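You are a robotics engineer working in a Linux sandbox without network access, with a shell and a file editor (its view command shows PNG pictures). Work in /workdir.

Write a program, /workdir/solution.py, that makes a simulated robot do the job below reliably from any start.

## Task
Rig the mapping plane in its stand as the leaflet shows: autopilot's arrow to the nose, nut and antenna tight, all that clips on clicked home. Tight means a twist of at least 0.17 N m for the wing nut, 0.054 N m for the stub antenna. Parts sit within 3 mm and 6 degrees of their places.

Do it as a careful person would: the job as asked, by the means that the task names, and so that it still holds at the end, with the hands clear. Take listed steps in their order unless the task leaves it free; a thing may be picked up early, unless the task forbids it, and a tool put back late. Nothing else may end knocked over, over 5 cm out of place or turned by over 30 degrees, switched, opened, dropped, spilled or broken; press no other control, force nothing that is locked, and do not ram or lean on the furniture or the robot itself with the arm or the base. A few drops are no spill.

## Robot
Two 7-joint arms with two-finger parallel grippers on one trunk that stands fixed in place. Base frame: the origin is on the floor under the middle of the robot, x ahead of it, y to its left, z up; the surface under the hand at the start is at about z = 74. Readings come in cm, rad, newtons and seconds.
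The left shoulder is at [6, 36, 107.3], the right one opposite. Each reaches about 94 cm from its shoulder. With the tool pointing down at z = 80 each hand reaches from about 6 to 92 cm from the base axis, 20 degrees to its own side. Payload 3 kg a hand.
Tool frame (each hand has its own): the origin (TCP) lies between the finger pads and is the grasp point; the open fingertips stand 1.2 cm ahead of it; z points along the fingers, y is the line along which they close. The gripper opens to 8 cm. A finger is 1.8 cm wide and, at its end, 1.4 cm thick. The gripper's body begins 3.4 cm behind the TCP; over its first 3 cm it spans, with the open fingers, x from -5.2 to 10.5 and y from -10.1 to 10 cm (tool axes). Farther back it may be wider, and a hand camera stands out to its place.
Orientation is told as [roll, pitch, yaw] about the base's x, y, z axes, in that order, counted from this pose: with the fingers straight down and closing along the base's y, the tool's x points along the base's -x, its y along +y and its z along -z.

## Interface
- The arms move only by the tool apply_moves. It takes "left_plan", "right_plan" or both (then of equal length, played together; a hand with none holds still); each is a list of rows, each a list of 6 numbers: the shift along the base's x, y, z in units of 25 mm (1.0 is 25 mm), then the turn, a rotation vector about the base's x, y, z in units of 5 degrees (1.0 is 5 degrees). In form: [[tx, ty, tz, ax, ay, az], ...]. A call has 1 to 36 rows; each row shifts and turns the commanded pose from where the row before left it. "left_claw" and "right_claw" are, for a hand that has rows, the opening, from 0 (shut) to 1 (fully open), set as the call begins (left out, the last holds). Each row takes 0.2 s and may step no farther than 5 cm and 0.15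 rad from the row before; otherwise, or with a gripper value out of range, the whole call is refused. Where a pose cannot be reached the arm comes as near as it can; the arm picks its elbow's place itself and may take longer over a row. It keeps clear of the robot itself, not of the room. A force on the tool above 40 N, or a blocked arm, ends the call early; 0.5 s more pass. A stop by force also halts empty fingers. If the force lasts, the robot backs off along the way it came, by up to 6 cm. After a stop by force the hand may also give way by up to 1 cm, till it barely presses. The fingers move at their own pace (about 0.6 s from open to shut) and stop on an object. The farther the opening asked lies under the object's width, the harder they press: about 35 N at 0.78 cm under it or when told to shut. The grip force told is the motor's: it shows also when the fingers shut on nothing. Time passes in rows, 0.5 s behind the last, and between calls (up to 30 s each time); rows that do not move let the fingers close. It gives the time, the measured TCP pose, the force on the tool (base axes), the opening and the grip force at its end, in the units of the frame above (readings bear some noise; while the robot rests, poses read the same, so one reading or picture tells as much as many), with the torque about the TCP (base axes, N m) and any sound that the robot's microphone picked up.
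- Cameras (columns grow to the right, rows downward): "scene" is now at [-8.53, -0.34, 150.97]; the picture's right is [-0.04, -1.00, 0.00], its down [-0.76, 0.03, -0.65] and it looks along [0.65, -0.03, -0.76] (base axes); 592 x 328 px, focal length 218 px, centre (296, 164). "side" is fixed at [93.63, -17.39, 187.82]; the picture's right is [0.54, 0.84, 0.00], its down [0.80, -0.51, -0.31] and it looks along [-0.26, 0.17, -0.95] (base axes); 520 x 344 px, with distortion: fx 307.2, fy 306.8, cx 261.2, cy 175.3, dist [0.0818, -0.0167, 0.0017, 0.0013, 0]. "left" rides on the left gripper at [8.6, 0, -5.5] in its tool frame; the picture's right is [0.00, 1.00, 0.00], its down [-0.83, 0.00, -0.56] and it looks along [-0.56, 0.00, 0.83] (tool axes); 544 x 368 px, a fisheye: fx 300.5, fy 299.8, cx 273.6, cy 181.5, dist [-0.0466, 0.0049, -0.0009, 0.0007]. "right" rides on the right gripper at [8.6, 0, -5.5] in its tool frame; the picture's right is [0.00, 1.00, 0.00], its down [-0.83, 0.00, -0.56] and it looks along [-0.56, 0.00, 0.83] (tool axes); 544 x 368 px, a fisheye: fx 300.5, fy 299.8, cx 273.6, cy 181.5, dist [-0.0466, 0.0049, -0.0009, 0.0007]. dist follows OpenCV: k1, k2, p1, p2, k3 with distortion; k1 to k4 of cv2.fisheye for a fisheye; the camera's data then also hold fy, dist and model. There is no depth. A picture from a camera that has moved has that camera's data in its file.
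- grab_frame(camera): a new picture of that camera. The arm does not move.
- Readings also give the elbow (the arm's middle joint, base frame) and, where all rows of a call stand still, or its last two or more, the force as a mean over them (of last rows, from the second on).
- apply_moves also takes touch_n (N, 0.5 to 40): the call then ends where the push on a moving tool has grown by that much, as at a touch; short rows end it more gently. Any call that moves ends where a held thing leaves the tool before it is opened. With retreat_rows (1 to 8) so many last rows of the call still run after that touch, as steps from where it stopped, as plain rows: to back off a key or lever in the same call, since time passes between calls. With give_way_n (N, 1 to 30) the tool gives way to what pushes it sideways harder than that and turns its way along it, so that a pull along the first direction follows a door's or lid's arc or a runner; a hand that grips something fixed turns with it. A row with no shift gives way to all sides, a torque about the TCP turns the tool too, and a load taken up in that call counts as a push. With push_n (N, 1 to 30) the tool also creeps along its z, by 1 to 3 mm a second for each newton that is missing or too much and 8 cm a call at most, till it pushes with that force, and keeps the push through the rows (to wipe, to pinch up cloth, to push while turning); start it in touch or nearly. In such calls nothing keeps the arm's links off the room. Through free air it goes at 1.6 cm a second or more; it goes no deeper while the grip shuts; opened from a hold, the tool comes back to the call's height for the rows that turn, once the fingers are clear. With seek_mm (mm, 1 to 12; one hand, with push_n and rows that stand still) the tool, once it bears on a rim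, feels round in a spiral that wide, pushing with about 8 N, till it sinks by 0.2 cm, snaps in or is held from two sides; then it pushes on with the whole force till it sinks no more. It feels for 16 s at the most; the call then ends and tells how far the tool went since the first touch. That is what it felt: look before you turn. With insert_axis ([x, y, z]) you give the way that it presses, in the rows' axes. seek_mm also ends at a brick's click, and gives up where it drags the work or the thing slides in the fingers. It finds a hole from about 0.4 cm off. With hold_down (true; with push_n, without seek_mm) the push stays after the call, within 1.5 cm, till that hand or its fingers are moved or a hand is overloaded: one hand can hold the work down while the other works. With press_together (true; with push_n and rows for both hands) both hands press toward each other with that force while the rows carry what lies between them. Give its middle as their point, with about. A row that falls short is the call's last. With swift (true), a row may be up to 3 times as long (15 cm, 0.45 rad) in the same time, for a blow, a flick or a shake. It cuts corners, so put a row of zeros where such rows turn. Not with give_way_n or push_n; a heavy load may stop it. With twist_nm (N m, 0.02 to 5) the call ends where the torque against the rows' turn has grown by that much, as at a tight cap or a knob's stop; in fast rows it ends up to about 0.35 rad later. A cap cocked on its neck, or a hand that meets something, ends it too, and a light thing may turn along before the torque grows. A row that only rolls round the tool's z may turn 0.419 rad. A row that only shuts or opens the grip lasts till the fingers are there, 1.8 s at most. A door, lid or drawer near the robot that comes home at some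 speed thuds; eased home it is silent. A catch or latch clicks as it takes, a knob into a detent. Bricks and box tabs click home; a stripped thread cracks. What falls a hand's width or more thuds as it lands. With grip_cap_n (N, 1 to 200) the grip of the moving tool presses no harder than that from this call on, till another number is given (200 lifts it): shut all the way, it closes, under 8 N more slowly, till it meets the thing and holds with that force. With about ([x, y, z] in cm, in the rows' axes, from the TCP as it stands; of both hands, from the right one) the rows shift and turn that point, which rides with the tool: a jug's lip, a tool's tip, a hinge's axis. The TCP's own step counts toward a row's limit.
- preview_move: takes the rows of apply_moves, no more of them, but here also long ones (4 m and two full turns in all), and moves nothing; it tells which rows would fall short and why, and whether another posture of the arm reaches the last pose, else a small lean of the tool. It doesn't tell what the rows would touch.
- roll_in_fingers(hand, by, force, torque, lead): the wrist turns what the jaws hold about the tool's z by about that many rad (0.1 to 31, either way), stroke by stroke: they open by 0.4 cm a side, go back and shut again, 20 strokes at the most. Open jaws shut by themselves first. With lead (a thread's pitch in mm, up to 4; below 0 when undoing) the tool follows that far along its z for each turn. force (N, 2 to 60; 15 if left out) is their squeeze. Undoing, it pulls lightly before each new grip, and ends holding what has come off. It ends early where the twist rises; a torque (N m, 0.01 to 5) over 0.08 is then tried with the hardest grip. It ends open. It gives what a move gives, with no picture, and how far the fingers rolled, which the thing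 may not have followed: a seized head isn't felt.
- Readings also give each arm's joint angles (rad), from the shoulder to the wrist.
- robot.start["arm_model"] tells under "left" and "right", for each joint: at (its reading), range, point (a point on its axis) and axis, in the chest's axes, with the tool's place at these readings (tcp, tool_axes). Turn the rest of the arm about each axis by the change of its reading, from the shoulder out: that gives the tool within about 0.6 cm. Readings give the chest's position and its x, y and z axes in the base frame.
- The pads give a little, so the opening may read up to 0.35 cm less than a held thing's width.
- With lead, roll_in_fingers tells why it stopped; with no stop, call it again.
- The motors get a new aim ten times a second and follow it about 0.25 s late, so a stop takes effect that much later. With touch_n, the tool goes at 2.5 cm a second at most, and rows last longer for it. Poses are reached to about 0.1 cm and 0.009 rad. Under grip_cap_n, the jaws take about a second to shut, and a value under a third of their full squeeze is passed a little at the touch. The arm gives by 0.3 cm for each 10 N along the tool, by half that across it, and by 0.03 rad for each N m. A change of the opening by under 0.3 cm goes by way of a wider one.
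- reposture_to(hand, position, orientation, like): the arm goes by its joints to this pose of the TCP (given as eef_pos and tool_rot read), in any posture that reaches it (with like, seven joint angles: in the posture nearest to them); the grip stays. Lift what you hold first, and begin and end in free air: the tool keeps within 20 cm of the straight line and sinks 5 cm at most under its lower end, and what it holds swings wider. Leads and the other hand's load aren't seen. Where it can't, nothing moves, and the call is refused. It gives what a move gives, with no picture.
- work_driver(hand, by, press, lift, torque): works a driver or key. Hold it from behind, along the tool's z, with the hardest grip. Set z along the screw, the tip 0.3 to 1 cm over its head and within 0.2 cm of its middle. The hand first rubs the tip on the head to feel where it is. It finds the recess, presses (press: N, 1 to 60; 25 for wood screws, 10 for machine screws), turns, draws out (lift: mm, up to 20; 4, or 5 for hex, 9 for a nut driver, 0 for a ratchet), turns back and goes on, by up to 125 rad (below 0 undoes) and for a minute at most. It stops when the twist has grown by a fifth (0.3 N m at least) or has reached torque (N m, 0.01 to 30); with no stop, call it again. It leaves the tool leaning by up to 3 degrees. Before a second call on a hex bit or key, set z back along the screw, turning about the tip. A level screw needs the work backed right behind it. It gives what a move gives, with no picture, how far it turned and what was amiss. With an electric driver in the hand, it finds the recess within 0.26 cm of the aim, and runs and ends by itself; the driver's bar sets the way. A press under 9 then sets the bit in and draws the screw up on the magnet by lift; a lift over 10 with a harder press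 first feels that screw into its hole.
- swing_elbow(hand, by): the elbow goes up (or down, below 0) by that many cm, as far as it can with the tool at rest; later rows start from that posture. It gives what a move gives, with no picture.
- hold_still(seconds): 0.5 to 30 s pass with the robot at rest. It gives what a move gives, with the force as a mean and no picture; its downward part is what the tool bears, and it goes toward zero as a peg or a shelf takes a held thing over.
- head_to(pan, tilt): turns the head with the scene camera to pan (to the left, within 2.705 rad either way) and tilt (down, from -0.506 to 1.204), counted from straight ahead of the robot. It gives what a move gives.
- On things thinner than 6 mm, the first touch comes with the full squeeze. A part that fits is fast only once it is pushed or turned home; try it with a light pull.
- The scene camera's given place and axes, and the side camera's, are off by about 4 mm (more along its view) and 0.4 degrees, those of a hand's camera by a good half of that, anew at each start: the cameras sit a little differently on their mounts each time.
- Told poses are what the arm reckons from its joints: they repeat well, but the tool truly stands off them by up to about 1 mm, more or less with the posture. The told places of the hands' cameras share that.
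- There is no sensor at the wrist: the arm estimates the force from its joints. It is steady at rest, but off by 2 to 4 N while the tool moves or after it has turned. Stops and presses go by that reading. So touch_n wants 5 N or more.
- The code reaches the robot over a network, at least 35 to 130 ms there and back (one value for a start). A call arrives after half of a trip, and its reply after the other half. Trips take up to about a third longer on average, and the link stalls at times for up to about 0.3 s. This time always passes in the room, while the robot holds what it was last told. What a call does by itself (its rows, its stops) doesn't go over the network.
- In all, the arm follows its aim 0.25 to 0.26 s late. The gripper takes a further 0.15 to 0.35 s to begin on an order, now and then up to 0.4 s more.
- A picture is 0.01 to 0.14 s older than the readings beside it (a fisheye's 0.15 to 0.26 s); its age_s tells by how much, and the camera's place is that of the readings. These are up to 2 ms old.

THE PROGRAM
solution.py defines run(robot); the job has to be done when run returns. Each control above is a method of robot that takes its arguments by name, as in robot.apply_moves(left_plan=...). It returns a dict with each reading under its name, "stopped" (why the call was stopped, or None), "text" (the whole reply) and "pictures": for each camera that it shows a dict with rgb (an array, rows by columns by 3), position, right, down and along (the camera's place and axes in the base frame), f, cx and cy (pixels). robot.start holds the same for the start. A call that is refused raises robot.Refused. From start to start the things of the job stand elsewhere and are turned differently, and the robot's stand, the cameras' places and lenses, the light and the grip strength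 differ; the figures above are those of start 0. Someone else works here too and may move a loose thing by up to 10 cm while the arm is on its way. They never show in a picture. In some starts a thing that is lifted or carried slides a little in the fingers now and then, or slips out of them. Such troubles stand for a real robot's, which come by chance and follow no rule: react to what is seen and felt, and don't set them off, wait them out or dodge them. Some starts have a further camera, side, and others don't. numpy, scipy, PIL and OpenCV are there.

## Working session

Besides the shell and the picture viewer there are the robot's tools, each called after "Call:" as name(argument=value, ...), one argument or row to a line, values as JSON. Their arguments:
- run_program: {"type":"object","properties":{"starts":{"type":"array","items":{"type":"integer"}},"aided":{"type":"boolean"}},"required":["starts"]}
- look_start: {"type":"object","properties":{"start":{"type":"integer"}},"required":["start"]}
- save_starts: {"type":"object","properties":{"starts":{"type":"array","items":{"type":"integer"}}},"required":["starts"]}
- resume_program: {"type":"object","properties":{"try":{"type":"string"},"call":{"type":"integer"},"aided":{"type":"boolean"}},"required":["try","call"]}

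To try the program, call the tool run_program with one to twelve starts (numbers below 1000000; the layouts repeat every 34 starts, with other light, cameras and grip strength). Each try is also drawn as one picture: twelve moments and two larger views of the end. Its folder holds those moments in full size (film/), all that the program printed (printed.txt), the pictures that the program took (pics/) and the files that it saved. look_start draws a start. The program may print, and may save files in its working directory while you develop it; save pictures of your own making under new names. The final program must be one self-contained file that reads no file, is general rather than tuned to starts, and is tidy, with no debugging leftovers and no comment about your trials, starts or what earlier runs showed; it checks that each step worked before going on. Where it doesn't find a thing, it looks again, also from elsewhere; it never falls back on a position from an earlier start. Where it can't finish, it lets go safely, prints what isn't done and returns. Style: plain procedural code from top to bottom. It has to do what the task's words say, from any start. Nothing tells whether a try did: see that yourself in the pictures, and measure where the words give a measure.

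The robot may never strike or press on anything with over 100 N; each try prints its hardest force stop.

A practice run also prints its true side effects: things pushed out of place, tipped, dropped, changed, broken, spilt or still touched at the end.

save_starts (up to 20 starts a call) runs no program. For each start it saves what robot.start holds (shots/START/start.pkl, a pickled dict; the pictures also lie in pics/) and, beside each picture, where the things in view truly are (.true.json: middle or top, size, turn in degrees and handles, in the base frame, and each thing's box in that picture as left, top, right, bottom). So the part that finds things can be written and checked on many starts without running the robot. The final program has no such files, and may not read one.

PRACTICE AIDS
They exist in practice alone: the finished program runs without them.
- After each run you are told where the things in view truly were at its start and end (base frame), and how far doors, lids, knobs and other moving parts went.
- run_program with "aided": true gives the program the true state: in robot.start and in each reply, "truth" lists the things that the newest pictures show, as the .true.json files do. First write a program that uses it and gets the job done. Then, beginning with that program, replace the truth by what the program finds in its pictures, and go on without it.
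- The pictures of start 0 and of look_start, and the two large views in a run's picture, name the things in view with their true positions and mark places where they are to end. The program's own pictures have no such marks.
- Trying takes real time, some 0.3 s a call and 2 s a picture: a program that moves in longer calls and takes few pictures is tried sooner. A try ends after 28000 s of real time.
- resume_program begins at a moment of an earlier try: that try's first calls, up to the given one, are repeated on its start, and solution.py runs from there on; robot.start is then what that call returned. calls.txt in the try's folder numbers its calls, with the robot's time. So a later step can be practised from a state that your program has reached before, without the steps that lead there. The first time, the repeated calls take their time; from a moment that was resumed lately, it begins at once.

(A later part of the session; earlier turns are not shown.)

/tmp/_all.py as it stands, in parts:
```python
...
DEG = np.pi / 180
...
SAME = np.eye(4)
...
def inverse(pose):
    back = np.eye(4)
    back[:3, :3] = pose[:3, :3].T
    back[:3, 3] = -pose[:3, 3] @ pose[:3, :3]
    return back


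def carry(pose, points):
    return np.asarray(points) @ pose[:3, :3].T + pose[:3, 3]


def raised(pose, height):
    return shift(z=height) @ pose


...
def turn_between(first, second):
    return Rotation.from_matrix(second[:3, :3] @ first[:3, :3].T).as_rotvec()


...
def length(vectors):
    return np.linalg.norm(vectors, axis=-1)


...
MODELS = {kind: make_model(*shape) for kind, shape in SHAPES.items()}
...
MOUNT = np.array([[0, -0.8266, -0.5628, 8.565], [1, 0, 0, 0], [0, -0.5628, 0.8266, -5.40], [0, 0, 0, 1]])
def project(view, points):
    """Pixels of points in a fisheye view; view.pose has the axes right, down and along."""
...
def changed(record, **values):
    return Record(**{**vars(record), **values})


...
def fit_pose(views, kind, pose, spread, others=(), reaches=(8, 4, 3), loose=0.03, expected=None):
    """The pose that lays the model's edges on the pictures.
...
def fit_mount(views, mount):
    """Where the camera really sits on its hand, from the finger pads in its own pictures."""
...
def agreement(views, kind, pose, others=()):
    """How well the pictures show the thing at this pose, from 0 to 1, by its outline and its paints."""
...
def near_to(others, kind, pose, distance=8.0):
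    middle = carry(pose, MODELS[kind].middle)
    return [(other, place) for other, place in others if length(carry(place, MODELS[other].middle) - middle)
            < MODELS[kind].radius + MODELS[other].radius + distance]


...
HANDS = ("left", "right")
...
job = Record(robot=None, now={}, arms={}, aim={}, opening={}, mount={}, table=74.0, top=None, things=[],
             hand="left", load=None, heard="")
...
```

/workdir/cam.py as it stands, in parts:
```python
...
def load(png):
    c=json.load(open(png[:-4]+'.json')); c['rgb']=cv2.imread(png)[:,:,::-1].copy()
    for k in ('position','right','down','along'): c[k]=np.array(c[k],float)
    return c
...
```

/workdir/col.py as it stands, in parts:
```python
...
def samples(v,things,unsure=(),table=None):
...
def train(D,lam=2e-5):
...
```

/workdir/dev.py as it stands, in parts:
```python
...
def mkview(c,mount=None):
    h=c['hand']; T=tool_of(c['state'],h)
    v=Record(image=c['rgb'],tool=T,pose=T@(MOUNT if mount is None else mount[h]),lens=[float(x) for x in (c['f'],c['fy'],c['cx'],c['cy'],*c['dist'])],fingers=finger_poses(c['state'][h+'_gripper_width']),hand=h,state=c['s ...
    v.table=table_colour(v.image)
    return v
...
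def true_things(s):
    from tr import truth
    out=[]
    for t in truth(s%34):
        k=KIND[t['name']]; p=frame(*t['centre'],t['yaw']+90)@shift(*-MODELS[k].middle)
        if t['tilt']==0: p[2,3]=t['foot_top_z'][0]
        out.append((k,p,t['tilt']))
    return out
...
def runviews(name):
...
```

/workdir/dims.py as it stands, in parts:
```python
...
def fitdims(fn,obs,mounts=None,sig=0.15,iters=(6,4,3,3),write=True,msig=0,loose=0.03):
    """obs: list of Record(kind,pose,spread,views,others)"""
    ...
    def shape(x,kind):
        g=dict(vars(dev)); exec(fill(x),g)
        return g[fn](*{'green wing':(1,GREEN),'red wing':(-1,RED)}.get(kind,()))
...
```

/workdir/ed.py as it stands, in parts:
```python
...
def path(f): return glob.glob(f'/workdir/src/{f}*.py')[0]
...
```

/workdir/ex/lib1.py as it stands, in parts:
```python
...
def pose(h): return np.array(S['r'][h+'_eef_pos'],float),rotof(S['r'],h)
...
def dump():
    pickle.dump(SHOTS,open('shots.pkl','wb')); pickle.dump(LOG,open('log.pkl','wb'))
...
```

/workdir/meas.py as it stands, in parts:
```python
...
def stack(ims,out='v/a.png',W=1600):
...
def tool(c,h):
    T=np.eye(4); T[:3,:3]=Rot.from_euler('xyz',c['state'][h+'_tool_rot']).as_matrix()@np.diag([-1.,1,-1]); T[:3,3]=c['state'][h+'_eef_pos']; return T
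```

View /workdir/v/a.png

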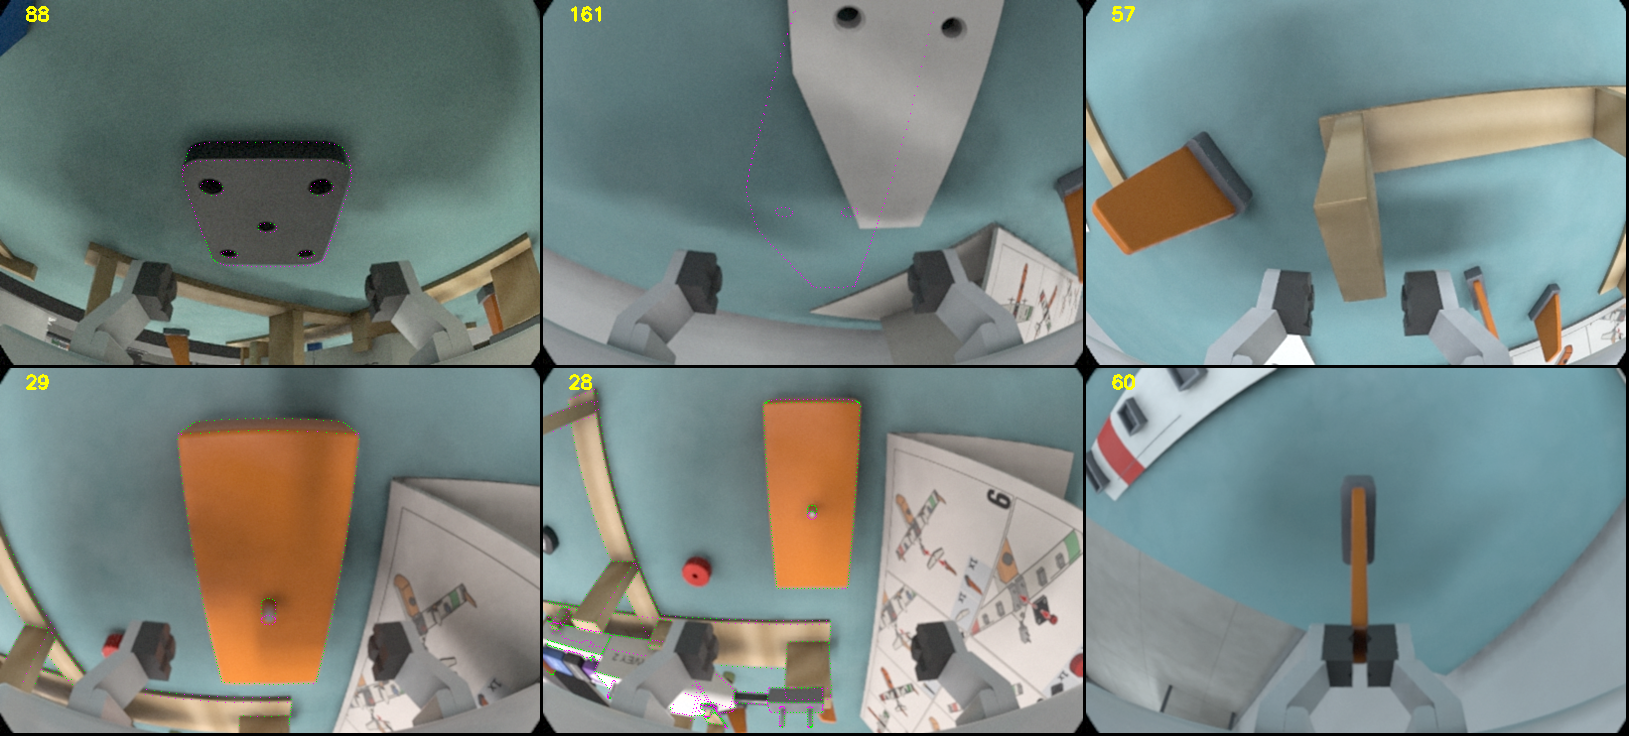

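```bash
cd /workdir; cat col.py; cat dims.py; cat d3.py | head -40; cat t1.py
```

```text
from dev import *
import dev,ed
from scipy.optimize import minimize
rng=np.random.default_rng(0)
def samples(v,things,unsure=(),table=None):
    X=[];Y=[]; img=cv2.GaussianBlur(v.image,(0,0),0.7); lab=np.full(img.shape[:2],-1,np.int8); allp=[]
    for i,(k,p) in enumerate(things):
        m=MODELS[k]; j=rng.permutation(len(m.skin))[:6000 if len(m.skin)>9000 else 2500]; P=carry(p,m.skin[j]); eye=carry(inverse(p),v.pose[:3,3])
        d=eye-m.skin[j]; ok=(d*m.skin_normals[j]).sum(1)/length(d)>rng.uniform(.2,1,len(j)); j=j[ok];P=P[ok]
        ok=in_sight(v,P,[t for n,t in enumerate(things) if n!=i]+list(unsure)); j=j[ok];P=P[ok]
        ok=~hidden_by(m,SAME,m.skin[j],eye,-.02); j=j[ok];P=P[ok]
        if len(j)<3 or k=='leaflet': continue
        s=1.5*length(P-v.pose[:3,3])[:,None]/300; ok=np.ones(len(j),bool)
        for a in (0,1):
            for sg in (1,-1): Q=P+sg*s*v.pose[:3,a]; ok&=hidden_by(m,p,Q+(Q-v.pose[:3,3])*.2,v.pose[:3,3],0)
        j=j[ok];P=P[ok]
        for c in np.unique(m.skin_colours[j]):
            q=P[m.skin_colours[j]==c]; q=q[:min(60,len(q)//3+1)]; X.append(sample(img,project(v,q))); Y+=[c]*len(q)
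    if table is not None:
        P=np.c_[rng.uniform(0,110,900),rng.uniform(-100,100,900),np.full(900,74.)]; ok=in_sight(v,P,[])
        for k,p in list(things)+list(unsure): ok&=~hidden_by(MODELS[k],p,P,v.pose[:3,3],.4)
        P=P[ok]; ins=(P[:,0]>33)&(P[:,0]<90)&(abs(P[:,1]-table)<55); out=(P[:,0]<15)|(abs(P[:,1]-table)>80)
        for q,c in((P[ins][:150],TEAL),(P[out][:40],10)):
            if len(q): X.append(sample(img,project(v,q))); Y+=[c]*len(q)
    return (colour_terms(np.vstack(X),v.table),np.array(Y)) if X else (np.zeros((0,10)),np.zeros(0,int))
def train(D,lam=2e-5):
    X=np.vstack([d[0] for d in D]).astype(float); Y=np.concatenate([d[1] for d in D]); n=np.bincount(Y,minlength=11); print(n)
    w=(np.array([2,1,1,1,1,1,1,1,1,1,.3])/np.maximum(n,1))[Y]/11; H=np.eye(11)[Y]
    def f(W,eps):
        W=W.reshape(11,10); s=X@W.T; p=np.exp(s-s.max(1,keepdims=True)); p/=p.sum(1,keepdims=True); q=(p*H).sum(1)
        return -(w*np.log(q+eps)).sum()+lam*(W**2).sum(),(((p-H)*(w*q/(q+eps))[:,None]).T@X+2*lam*W).ravel()
    W=np.zeros(110)
    for eps in (1e-9,.005): W=minimize(f,W,args=(eps,),jac=True,method='L-BFGS-B',options=dict(maxiter=150)).x
    W=W.reshape(11,10).round(1)+0.; s=X@W.T; o=np.exp(s-s.max(1,keepdims=True))
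    print(np.array([o[Y==c].mean(0) for c in range(11) if n[c]]).round(2))
    t=open(ed.path('30')).read(); a=t.index('PAINTS = '); b=t.index('\n\n\n',a)
    open(ed.path('30'),'w').write(t[:a]+'PAINTS = np.array([\n'+',\n'.join('    ['+', '.join(f'{x:.1f}' for x in r)+']' for r in W)+'])'+t[b:])
if __name__=='__main__':
    D=[]; M,F=pickle.load(open('m0.pkl','rb')); W=pickle.load(open('w0.pkl','rb')); W=[(k,p@shift(-.15) if k=='pod' else p) for k,p in W]
    bad=[16,18,20]
    for v in loadviews('004',M)[::2]: D.append(samples(v,[w for i,w in enumerate(W) if i not in bad],[W[i] for i in bad],8))
    tc=[]
    for s in range(34):
        st=pickle.load(open(f'shots/{s}/start.pkl','rb')); T=true_things(s)
        vs=[mkview(dict(st['pictures'][h],hand=h,state=st)) for h in('left','right')]; m={v.hand:fit_mount([v],MOUNT) for v in vs}
        if 1<=s<=4: vs+=loadviews(f'006_start{s}')
        for v in vs:
            v.pose=v.tool@m[v.hand]; tc.append(v.table)
            D.append(samples(v,[(k,p) for k,p,t in T if t<3],[(k,p) for k,p,t in T if t>=3],0))
    tc=np.array(tc); print(tc.min(0),tc.max(0),np.log(tc/tc[:,1:2]).min(0),np.log(tc/tc[:,1:2]).max(0))
    train(D)
from dev import *
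import dev
SRC='/workdir/src/20_models.py'
LIT=re.compile(r'-?\d+\.\d+e0')
def fitdims(fn,obs,mounts=None,sig=0.15,iters=(6,4,3,3),write=True,msig=0,loose=0.03):
    """obs: list of Record(kind,pose,spread,views,others)"""
    text=open(SRC).read(); a=text.index('def '+fn+'('); b=text.index('\n\n\n',a); body=text[a:b]
    x0=np.array([float(m) for m in LIT.findall(body)]); x=x0.copy(); n=len(x)
    def fill(x,f='(%r)'):
        it=iter(x); return LIT.sub(lambda m:f%float(next(it)),body)
    def shape(x,kind):
        g=dict(vars(dev)); exec(fill(x),g)
        return g[fn](*{'green wing':(1,GREEN),'red wing':(-1,RED)}.get(kind,()))
    cor=lambda s:np.vstack([p for _,p in list(s[0])+list(s[1])])
    kinds={o.kind for o in obs}; p0=[o.pose.copy() for o in obs]; macc=np.zeros(12)
    for reach in iters:
        D={}
        for k in kinds:
            s=shape(x,k); MODELS[k]=make_model(*s); D[k]=np.stack([(cor(shape(x+1e-3*e,k))-cor(s))/1e-3 for e in np.eye(n)],-1) if n else np.zeros((len(cor(s)),3,0))
        L=[(i,v,c) for i,o in enumerate(obs) for v in o.views for c in [edge_cues(v,o.kind,o.pose,o.others,reach)] if c]
        N=n+12+6*len(obs)+3*len(L); J=[]
        for j,(i,v,c) in enumerate(L):
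            o=obs[i]; m=MODELS[o.kind]; A=np.zeros((len(c.index),N)); e=m.edge_ends[c.index]; t=m.edge_part[c.index][:,None,None]
            A[:,:n]=np.einsum('ni,nip->np',c.pull@o.pose[:3,:3],(1-t)*D[o.kind][e[:,0]]+t*D[o.kind][e[:,1]])
            h=n+6*(v.hand=='right'); R=v.tool[:3,:3]
            A[:,h:h+3]=-c.pull@R; A[:,h+3:h+6]=-np.cross(c.points-v.pose[:3,3],c.pull)@R
            k=n+12+6*i; A[:,k:k+3]=c.pull; A[:,k+3:k+6]=np.cross(c.points-o.pose[:3,3],c.pull)
            k=n+12+6*len(obs)+3*j; A[:,k:k+3]=c.pull; J.append(A)
        spread=np.r_[np.full(n,sig),np.tile([.3,.3,.3,.005,.005,.005],2)*(msig+1e-5),np.concatenate([o.spread for o in obs]),np.full(3*len(L),loose)]
        bias=np.r_[x-x0,macc,np.concatenate([np.r_[o.pose[:3,3]-p[:3,3],turn_between(p,o.pose)] for o,p in zip(obs,p0)]),np.zeros(3*len(L))]
        st,I=solve_cues([c for _,_,c in L],np.vstack(J),spread,bias,reach/2.5)
        x+=st[:n]; macc+=st[n:n+12]
        for i,o in enumerate(obs): o.pose=nudged(o.pose,st[n+12+6*i:][:6],o.pose[:3,3].copy())
        if msig:
            for k,h in enumerate(('left','right')): mounts[h]=nudged(mounts[h],st[n+6*k:][:6],mounts[h][:3,3].copy())
            for o in obs:
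                for v in o.views: v.pose=v.tool@mounts[v.hand]
    for k in kinds: MODELS[k]=make_model(*shape(x,k))
    print(fn,'views',len(L),'view offsets rms',st[n+12+6*len(obs):].reshape(-1,3).std(0))
    print('  ',' '.join(f'{a:g}>{b:.2f}' for a,b in zip(x0,x)))
    for o in obs[:4]: print('   pose',o.pose[:3,3],Rotation.from_matrix(o.pose[:3,:3]).as_euler('xyz',degrees=True))
    if write: open(SRC,'w').write(text[:a]+fill(x,'%.2fe0')+text[b:])
FLAT=[.5,.5,.03,.002,.002,.1]
from dims import *
M0,F=pickle.load(open('m0.pkl','rb'))
sets=[[v for v in loadviews(f'006_start{s}') if v.hand==h and v.fingers[0][1,3]>.2] for s in (1,2,3,4) for h in('left','right')]
S=[]
for s in range(34):
    st=pickle.load(open(f'shots/{s}/start.pkl','rb'))
    for h in('left','right'):
        c=st['pictures'][h]; v=mkview(dict(c,hand=h,state=st)); P=np.eye(4); P[:3]=np.array([c[k] for k in('right','down','along','position')]).T; v.told=inverse(v.tool)@P; S.append(v)
print(np.mean([v.told for v in S],0)[:3],np.std([v.told for v in S],0)[:3])
for it in range(2):
    obs=[]
    for vs in sets:
        m=fit_mount(vs,MOUNT)
        if it: print((m-MOUNT)[:3,3],'single sd',np.std([fit_mount([v],m)[:3,3] for v in vs],0))
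        for v in vs:
            own=Record(**{**vars(v),'tool':SAME,'pose':m,'fingers':[]})
            for f,o in (v.fingers,v.fingers[::-1]): obs.append(Record(kind='finger',pose=f,spread=[1e-4]*6,views=[own],others=[('finger',o)]))
    if len(sys.argv)>1: fitdims('finger_shape',obs,sig=0.03,iters=(5,3,3),loose=0.01)
d=np.array([(fit_mount([v],MOUNT)-MOUNT)[:3,3] for v in S]); print('mean',d.mean(0),np.median(d,0),'sd',(d@MOUNT[:3,:3]).std(0),abs(d).max(0))
V=loadviews('005')+loadviews('004')
for h in M0: print(h,(M0[h]-MOUNT)[:3,3],(fit_mount([v for v in V if v.hand==h and v.fingers[0][1,3]>.2 and 'held' not in v.tag][::4],MOUNT)-MOUNT)[:3,3])
stack([overlay(o.views[0],[('finger',o.pose)],310,o.others) for o in obs[:8]],W=1300)
from dev import *
KIT=[('fuselage',1),('leaflet',1),('green wing',1),('red wing',1),('rest',2),('hatch',1),('tailplane',1),('pod',2),('clamp',1),('battery',1),('camera',1),('autopilot',1),('fin',1),('winglet',2),('antenna',1),('gps',1),('nut',1),('servo',2)]
ims=[]
for s in map(int,sys.argv[1:]):
    V=loadviews(f'006_start{s}'); t=time.time()
    for h in('left','right'):
        m=fit_mount([v for v in V if v.hand==h and v.fingers[0][1,3]>.2],MOUNT)
        for v in V:
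            if v.hand==h: v.pose=v.tool@m
    vol=paint_volume(V,(20,-72),(102,72),74); print('vol',time.time()-t); W=[]; T=true_things(s)
    for k,n in KIT:
        t=time.time(); ps=find(V,vol,k,n,W); W+=[(k,p) for p in ps]
        if k=='fuselage': W.append(('stand',ps[0])); strike_out(vol,'stand',ps[0])
        es=[]
        for p in ps:
            c=[(length(carry(p,MODELS[k].middle)-carry(q,MODELS[k].middle)),wrapped(heading(p)-heading(q))/DEG) for kk,q,_ in T if kk==k]
            es.append('%.2f/%.0f'%min(c) if c else str((inverse(W[0][1])@p if k=='leaflet' else p)[:2,3].round(1))+'%.1f'%(heading(p)/DEG))
        print(k,DEBUG[k],*es,'%.1fs'%(time.time()-t),end=' | ')
    print(); pickle.dump(W,open(f'/tmp/W{s}.pkl','wb'))
    ims+=[overlay(V[i],W,800,box=(0,0,544,368)) for i in (5,8)]
stack(ims[:4],W=1610)
```

```bash
cd /workdir; cp -r src src_bak1; cat > col2.py <<'E'
from col import *
D=[]
for s in range(34):
    st=pickle.load(open(f'shots/{s}/start.pkl','rb')); T=true_things(s)
    for h in HANDS:
        v=mkview(dict(st['pictures'][h],hand=h,state=st)); v.pose=v.tool@fit_mount([v],MOUNT)
        D.append(samples(v,[(k,p) for k,p,t in T if t<3],[(k,p) for k,p,t in T if t>=3],0))
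for name in sys.argv[1:]:
  for d in sorted(glob.glob(f'runs/{name}_start*')):
    V=runviews(os.path.basename(d)); keys=sorted(V)
    for n in keys[:12:2]+keys[12::3]:
        v=V[n]; T=[t for t in (v.things or V[13].things) if t[1] is not None]+v.load; v.load=[]
        D.append(samples(v,T,(),T[0][1][1,3])); v.image=None
pickle.dump(D,open('/tmp/D.pkl','wb')); train(D)
E
time python col2.py 008 010
```

```text
[27514 64687 34831 41934 31374 40102 13893  6352 19532  6550  6707]
[[0.9  0.07 0.03 0.02 0.06 0.01 0.   0.01 0.   0.   0.02]
 [0.18 0.94 0.14 0.07 0.07 0.01 0.01 0.01 0.03 0.02 0.19]
 [0.06 0.12 0.8  0.56 0.04 0.06 0.01 0.   0.04 0.01 0.21]
 [0.05 0.08 0.48 0.81 0.04 0.02 0.01 0.   0.03 0.01 0.08]
 [0.14 0.05 0.03 0.04 0.92 0.02 0.   0.01 0.   0.   0.01]
 [0.02 0.01 0.06 0.02 0.03 0.96 0.01 0.   0.   0.   0.01]
 [0.   0.01 0.01 0.01 0.   0.01 0.98 0.   0.   0.   0.01]
 [0.02 0.01 0.   0.   0.02 0.   0.   0.99 0.   0.   0.  ]
 [0.01 0.03 0.04 0.03 0.01 0.01 0.01 0.   0.94 0.04 0.01]
 [0.   0.02 0.01 0.01 0.   0.   0.   0.   0.04 0.97 0.01]
 [0.16 0.71 0.59 0.27 0.05 0.03 0.02 0.   0.05 0.02 0.63]]
real	0m55.634s
user	0m50.678s
sys	0m4.231s
```

```bash
cd /workdir; cat > d4.py <<'E'
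from dims import *
def carries(names):
    """(run, kind, pick views, first in-hand view, pose on table, others)"""
    out=[]
    for name in names:
      for d in sorted(glob.glob(f'runs/{name}_start*')):
        V=runviews(os.path.basename(d)); mount=dict(job.mount); raw=dict(V.items())
        for n in sorted(V):
            if raw[n].load and not raw[n-1].load:
                k=raw[n].load[0][0]; i=[j for j,(a,b) in enumerate(zip(raw[n-1].things,raw[n].things)) if a[1] is not None and b[1] is None][0]
                out.append(Record(run=os.path.basename(d),n=n,kind=k,V=V,mount=mount,pose=raw[n-1].things[i][1],others=[t for t in raw[n].things if t[1] is not None]))
    return out
def inhand(c,n=None):
    v=c.V[n or c.n]; return changed(v,tool=SAME,pose=c.mount[v.hand],load=[]),inverse(v.tool)@v.load[0][1]
if __name__=='__main__':
  C=carries(['008','009','010'])
  for k in sys.argv[1:]:
    obs=[]; cs=[c for c in C if c.kind==k][:10]
    def bias():
        m=MODELS[k].middle; b=np.array([np.r_[carry(f,m)-carry(h,m),turn_between(h,f)/DEG,agreement([v],k,f)] for v,h in map(inhand,cs) for f in [fit_pose([v],k,h,[.4,.05,.6,.02,.15,.02],(),(10,6,4,3))]])
        print('   in hand bias',np.median(b,0).round(2),'mad',np.median(abs(b-np.median(b,0)),0).round(2)); return b
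    b=bias()
    for c,bb in zip(cs,b):
        obs.append(Record(kind=k,pose=raised(c.pose,74-c.pose[2,3]) if k!='pod' else c.pose,spread=[.3,.3,.04,.003,.003,.05],views=[c.V[c.n-2],c.V[c.n-1]],others=near_to(c.others,k,c.pose)))
        v,h=inhand(c)
        if length(bb[:3]-np.median(b,0)[:3])<.3: obs.append(Record(kind=k,pose=h,spread=[.04,.03,.05,.004,.01,.01],views=[v],others=[]))
    import io,contextlib; f=io.StringIO()
    with contextlib.redirect_stdout(f): fitdims(k+'_shape',obs,sig=0.08,iters=(5,3,3))
    print('\n'.join(f.getvalue().splitlines()[:2])); bias()
E
time python d4.py battery camera autopilot hatch gps clamp nut servo winglet fin tailplane antenna pod
```

```text
   in hand bias [ 0.01 -0.01 -0.05 -0.02  0.48  0.16  0.9 ] mad [0.02 0.01 0.03 0.12 0.84 0.26 0.03]
battery_shape views 18 view offsets rms [0.019 0.018 0.012]
   2.56>2.56 1.57>1.57 3.31>3.31
   in hand bias [ 0.02 -0.01 -0.06 -0.01  0.48  0.14  0.9 ] mad [0.02 0.   0.03 0.12 0.85 0.26 0.03]
   in hand bias [-0.   -0.01 -0.02  0.07 -0.4  -0.11  0.94] mad [0.02 0.   0.02 0.04 1.39 0.02 0.02]
camera_shape views 20 view offsets rms [0.009 0.013 0.014]
   1.47>1.47 1.76>1.76 3.31>3.31
   in hand bias [ 0.01 -0.01 -0.03  0.07 -0.49 -0.11  0.94] mad [0.01 0.   0.03 0.03 0.86 0.08 0.02]
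   in hand bias [-0.03 -0.   -0.01  0.07  1.34 -0.2   0.84] mad [0.04 0.   0.04 0.25 0.22 0.34 0.03]
autopilot_shape views 21 view offsets rms [0.014 0.013 0.011]
   3.24>3.23 -1.14>-1.15 0.31>0.30 0.93>0.93 1.37>1.36 1.46>1.47
   in hand bias [-0.02 -0.   -0.02  0.13  1.32 -0.14  0.86] mad [0.04 0.   0.04 0.22 0.22 0.27 0.04]
   in hand bias [-0.01 -0.   -0.03  0.02 -0.09 -0.09  0.89] mad [0.01 0.   0.01 0.29 0.25 0.11 0.04]
hatch_shape views 18 view offsets rms [0.009 0.013 0.014]
   2.33>2.29 0.28>0.16 6.89>6.88 2.76>2.77 0.01>-0.02
   in hand bias [-0.01  0.   -0.05  0.31 -0.07 -0.05  0.91] mad [0.01 0.   0.02 0.32 0.13 0.14 0.03]
   in hand bias [ 0.08  0.   -0.09  0.26  0.54  0.07  0.89] mad [0.04 0.01 0.05 0.61 1.37 0.08 0.02]
gps_shape views 18 view offsets rms [0.014 0.023 0.01 ]
   1.56>1.56 1.27>1.24 1.3>1.30 1.4>1.40
   in hand bias [ 0.03 -0.   -0.07 -0.56 -0.78  0.02  0.91] mad [0.06 0.01 0.03 0.1  0.73 0.02 0.02]
   in hand bias [ 0.01 -0.   -0.02 -0.02 -0.06 -0.11  0.96] mad [0.04 0.   0.02 0.06 0.08 0.07 0.01]
clamp_shape views 30 view offsets rms [0.025 0.014 0.026]
   0.77>0.80 2.5>2.50 1.79>1.80 3.81>3.81 2.7>2.70 0.81>0.82 0.39>0.41
   in hand bias [ 0.   -0.    0.02  0.03 -0.05 -0.08  0.95] mad [0.05 0.   0.03 0.15 0.04 0.08 0.01]
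   in hand bias [ 0.18 -0.01 -0.21  0.14  2.32 -0.05  0.94] mad [0.09 0.01 0.07 0.29 1.79 0.06 0.02]
nut_shape views 30 view offsets rms [0.013 0.019 0.014]
   1.25>1.23 1.43>1.49 0.84>0.80 0.42>0.38 0.26>0.27
   in hand bias [ 0.03 -0.01 -0.05  0.12  1.44 -0.07  0.94] mad [0.04 0.   0.04 0.27 1.46 0.08 0.01]
   in hand bias [ 0.01 -0.01 -0.02  0.07  1.37 -0.23  0.73] mad [0.04 0.   0.03 0.17 0.91 0.06 0.07]
servo_shape views 30 view offsets rms [0.009 0.013 0.01 ]
   2.32>2.34 1.12>1.12 0.56>0.59 1.01>0.97 -0.02>-0.01 0.2>0.20
   in hand bias [-0.06 -0.01  0.03  0.05  0.89 -0.26  0.72] mad [0.04 0.   0.05 0.13 0.75 0.17 0.08]
   in hand bias [ 0.09  0.   -0.15  0.   -0.91 -0.12  0.73] mad [0.12 0.01 0.07 0.21 1.69 0.23 0.03]
winglet_shape views 29 view offsets rms [0.013 0.012 0.01 ]
   0.9>0.91 5.38>5.33 1.96>1.95 0.58>0.58 -1.94>-1.94 1.96>1.94 2.71>2.74 0.81>0.76 0.23>0.25
   in hand bias [-0.   -0.   -0.11  0.    1.09  0.09  0.77] mad [0.08 0.01 0.07 0.22 1.67 0.31 0.05]
   in hand bias [ 0.03 -0.   -0.05  0.08 -1.   -0.16  0.77] mad [0.03 0.   0.05 0.15 1.16 0.1  0.03]
fin_shape views 29 view offsets rms [0.011 0.012 0.009]
   1.38>1.39 8.14>8.10 2.38>2.38 0.9>0.89 0.42>0.40 -2.22>-2.05 2.24>2.24 2.82>2.78 0.61>0.62 0.28>0.30
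   in hand bias [-0.03 -0.   -0.02  0.05 -0.   -0.17  0.79] mad [0.03 0.   0.04 0.17 0.59 0.08 0.03]
   in hand bias [0.01 0.   0.02 0.1  0.06 0.04 0.77] mad [0.02 0.01 0.03 0.26 0.12 0.06 0.04]
tailplane_shape views 30 view offsets rms [0.02  0.021 0.026]
   -2.5>-2.55 1.4>1.39 -0.1>-0.24 2.5>2.46 0.34>0.34
   in hand bias [-0.07 -0.    0.07 -0.02 -0.09 -0.08  0.77] mad [0.02 0.03 0.03 0.1  0.11 0.09 0.04]
   in hand bias [ 0.07 -0.   -0.02 -0.27 -1.23  0.04  0.91] mad [0.02 0.   0.02 0.64 0.5  0.08 0.02]
antenna_shape views 30 view offsets rms [0.016 0.013 0.015]
   0.85>0.84 1.11>1.13 0.59>0.59 0.58>0.59 0.4>0.39 5.78>5.85 0.34>0.34
   in hand bias [ 0.12 -0.   -0.06 -0.32 -1.31 -0.05  0.9 ] mad [0.02 0.   0.02 0.65 0.59 0.11 0.02]
   in hand bias [ 0.03  0.   -0.04  0.04  0.25  0.03  0.65] mad [0.03 0.01 0.03 0.29 0.34 0.14 0.02]
pod_shape views 30 view offsets rms [0.014 0.014 0.014]
   
   in hand bias [ 0.03  0.   -0.04  0.04  0.25  0.03  0.65] mad [0.03 0.01 0.03 0.29 0.34 0.14 0.02]
real	0m14.303s
user	0m13.296s
sys	0m0.458s
```

```bash
cd /workdir; sed -i 's/top, peg = 2.29e0, 0.16e0/top, peg = 2.30e0, 0.22/' src/20_models.py; python - <<'E'
from d4 import *
C=carries(['008']); ims=[]
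for k,n in (('battery',4),('camera',4),('autopilot',2),('gps',2),('nut',2),('servo',2),('pod',2),('hatch',1),('winglet',1),('tailplane',1)):
    for c in [c for c in C if c.kind==k][:n]:
        v=c.V[c.n-1]; px=project(v,carry(c.pose,MODELS[k].corners)); x0,y0=np.maximum(px.min(0)-10,0).astype(int); x1,y1=(px.max(0)+10).astype(int)
        im=gam(v.image[y0:y1,x0:x1],.6); sc=225/max(im.shape[:2]); ims.append(cv2.resize(im,None,fx=sc,fy=sc,interpolation=cv2.INTER_CUBIC))
stack(ims,W=1500)
E
```

```text
(no output)
```

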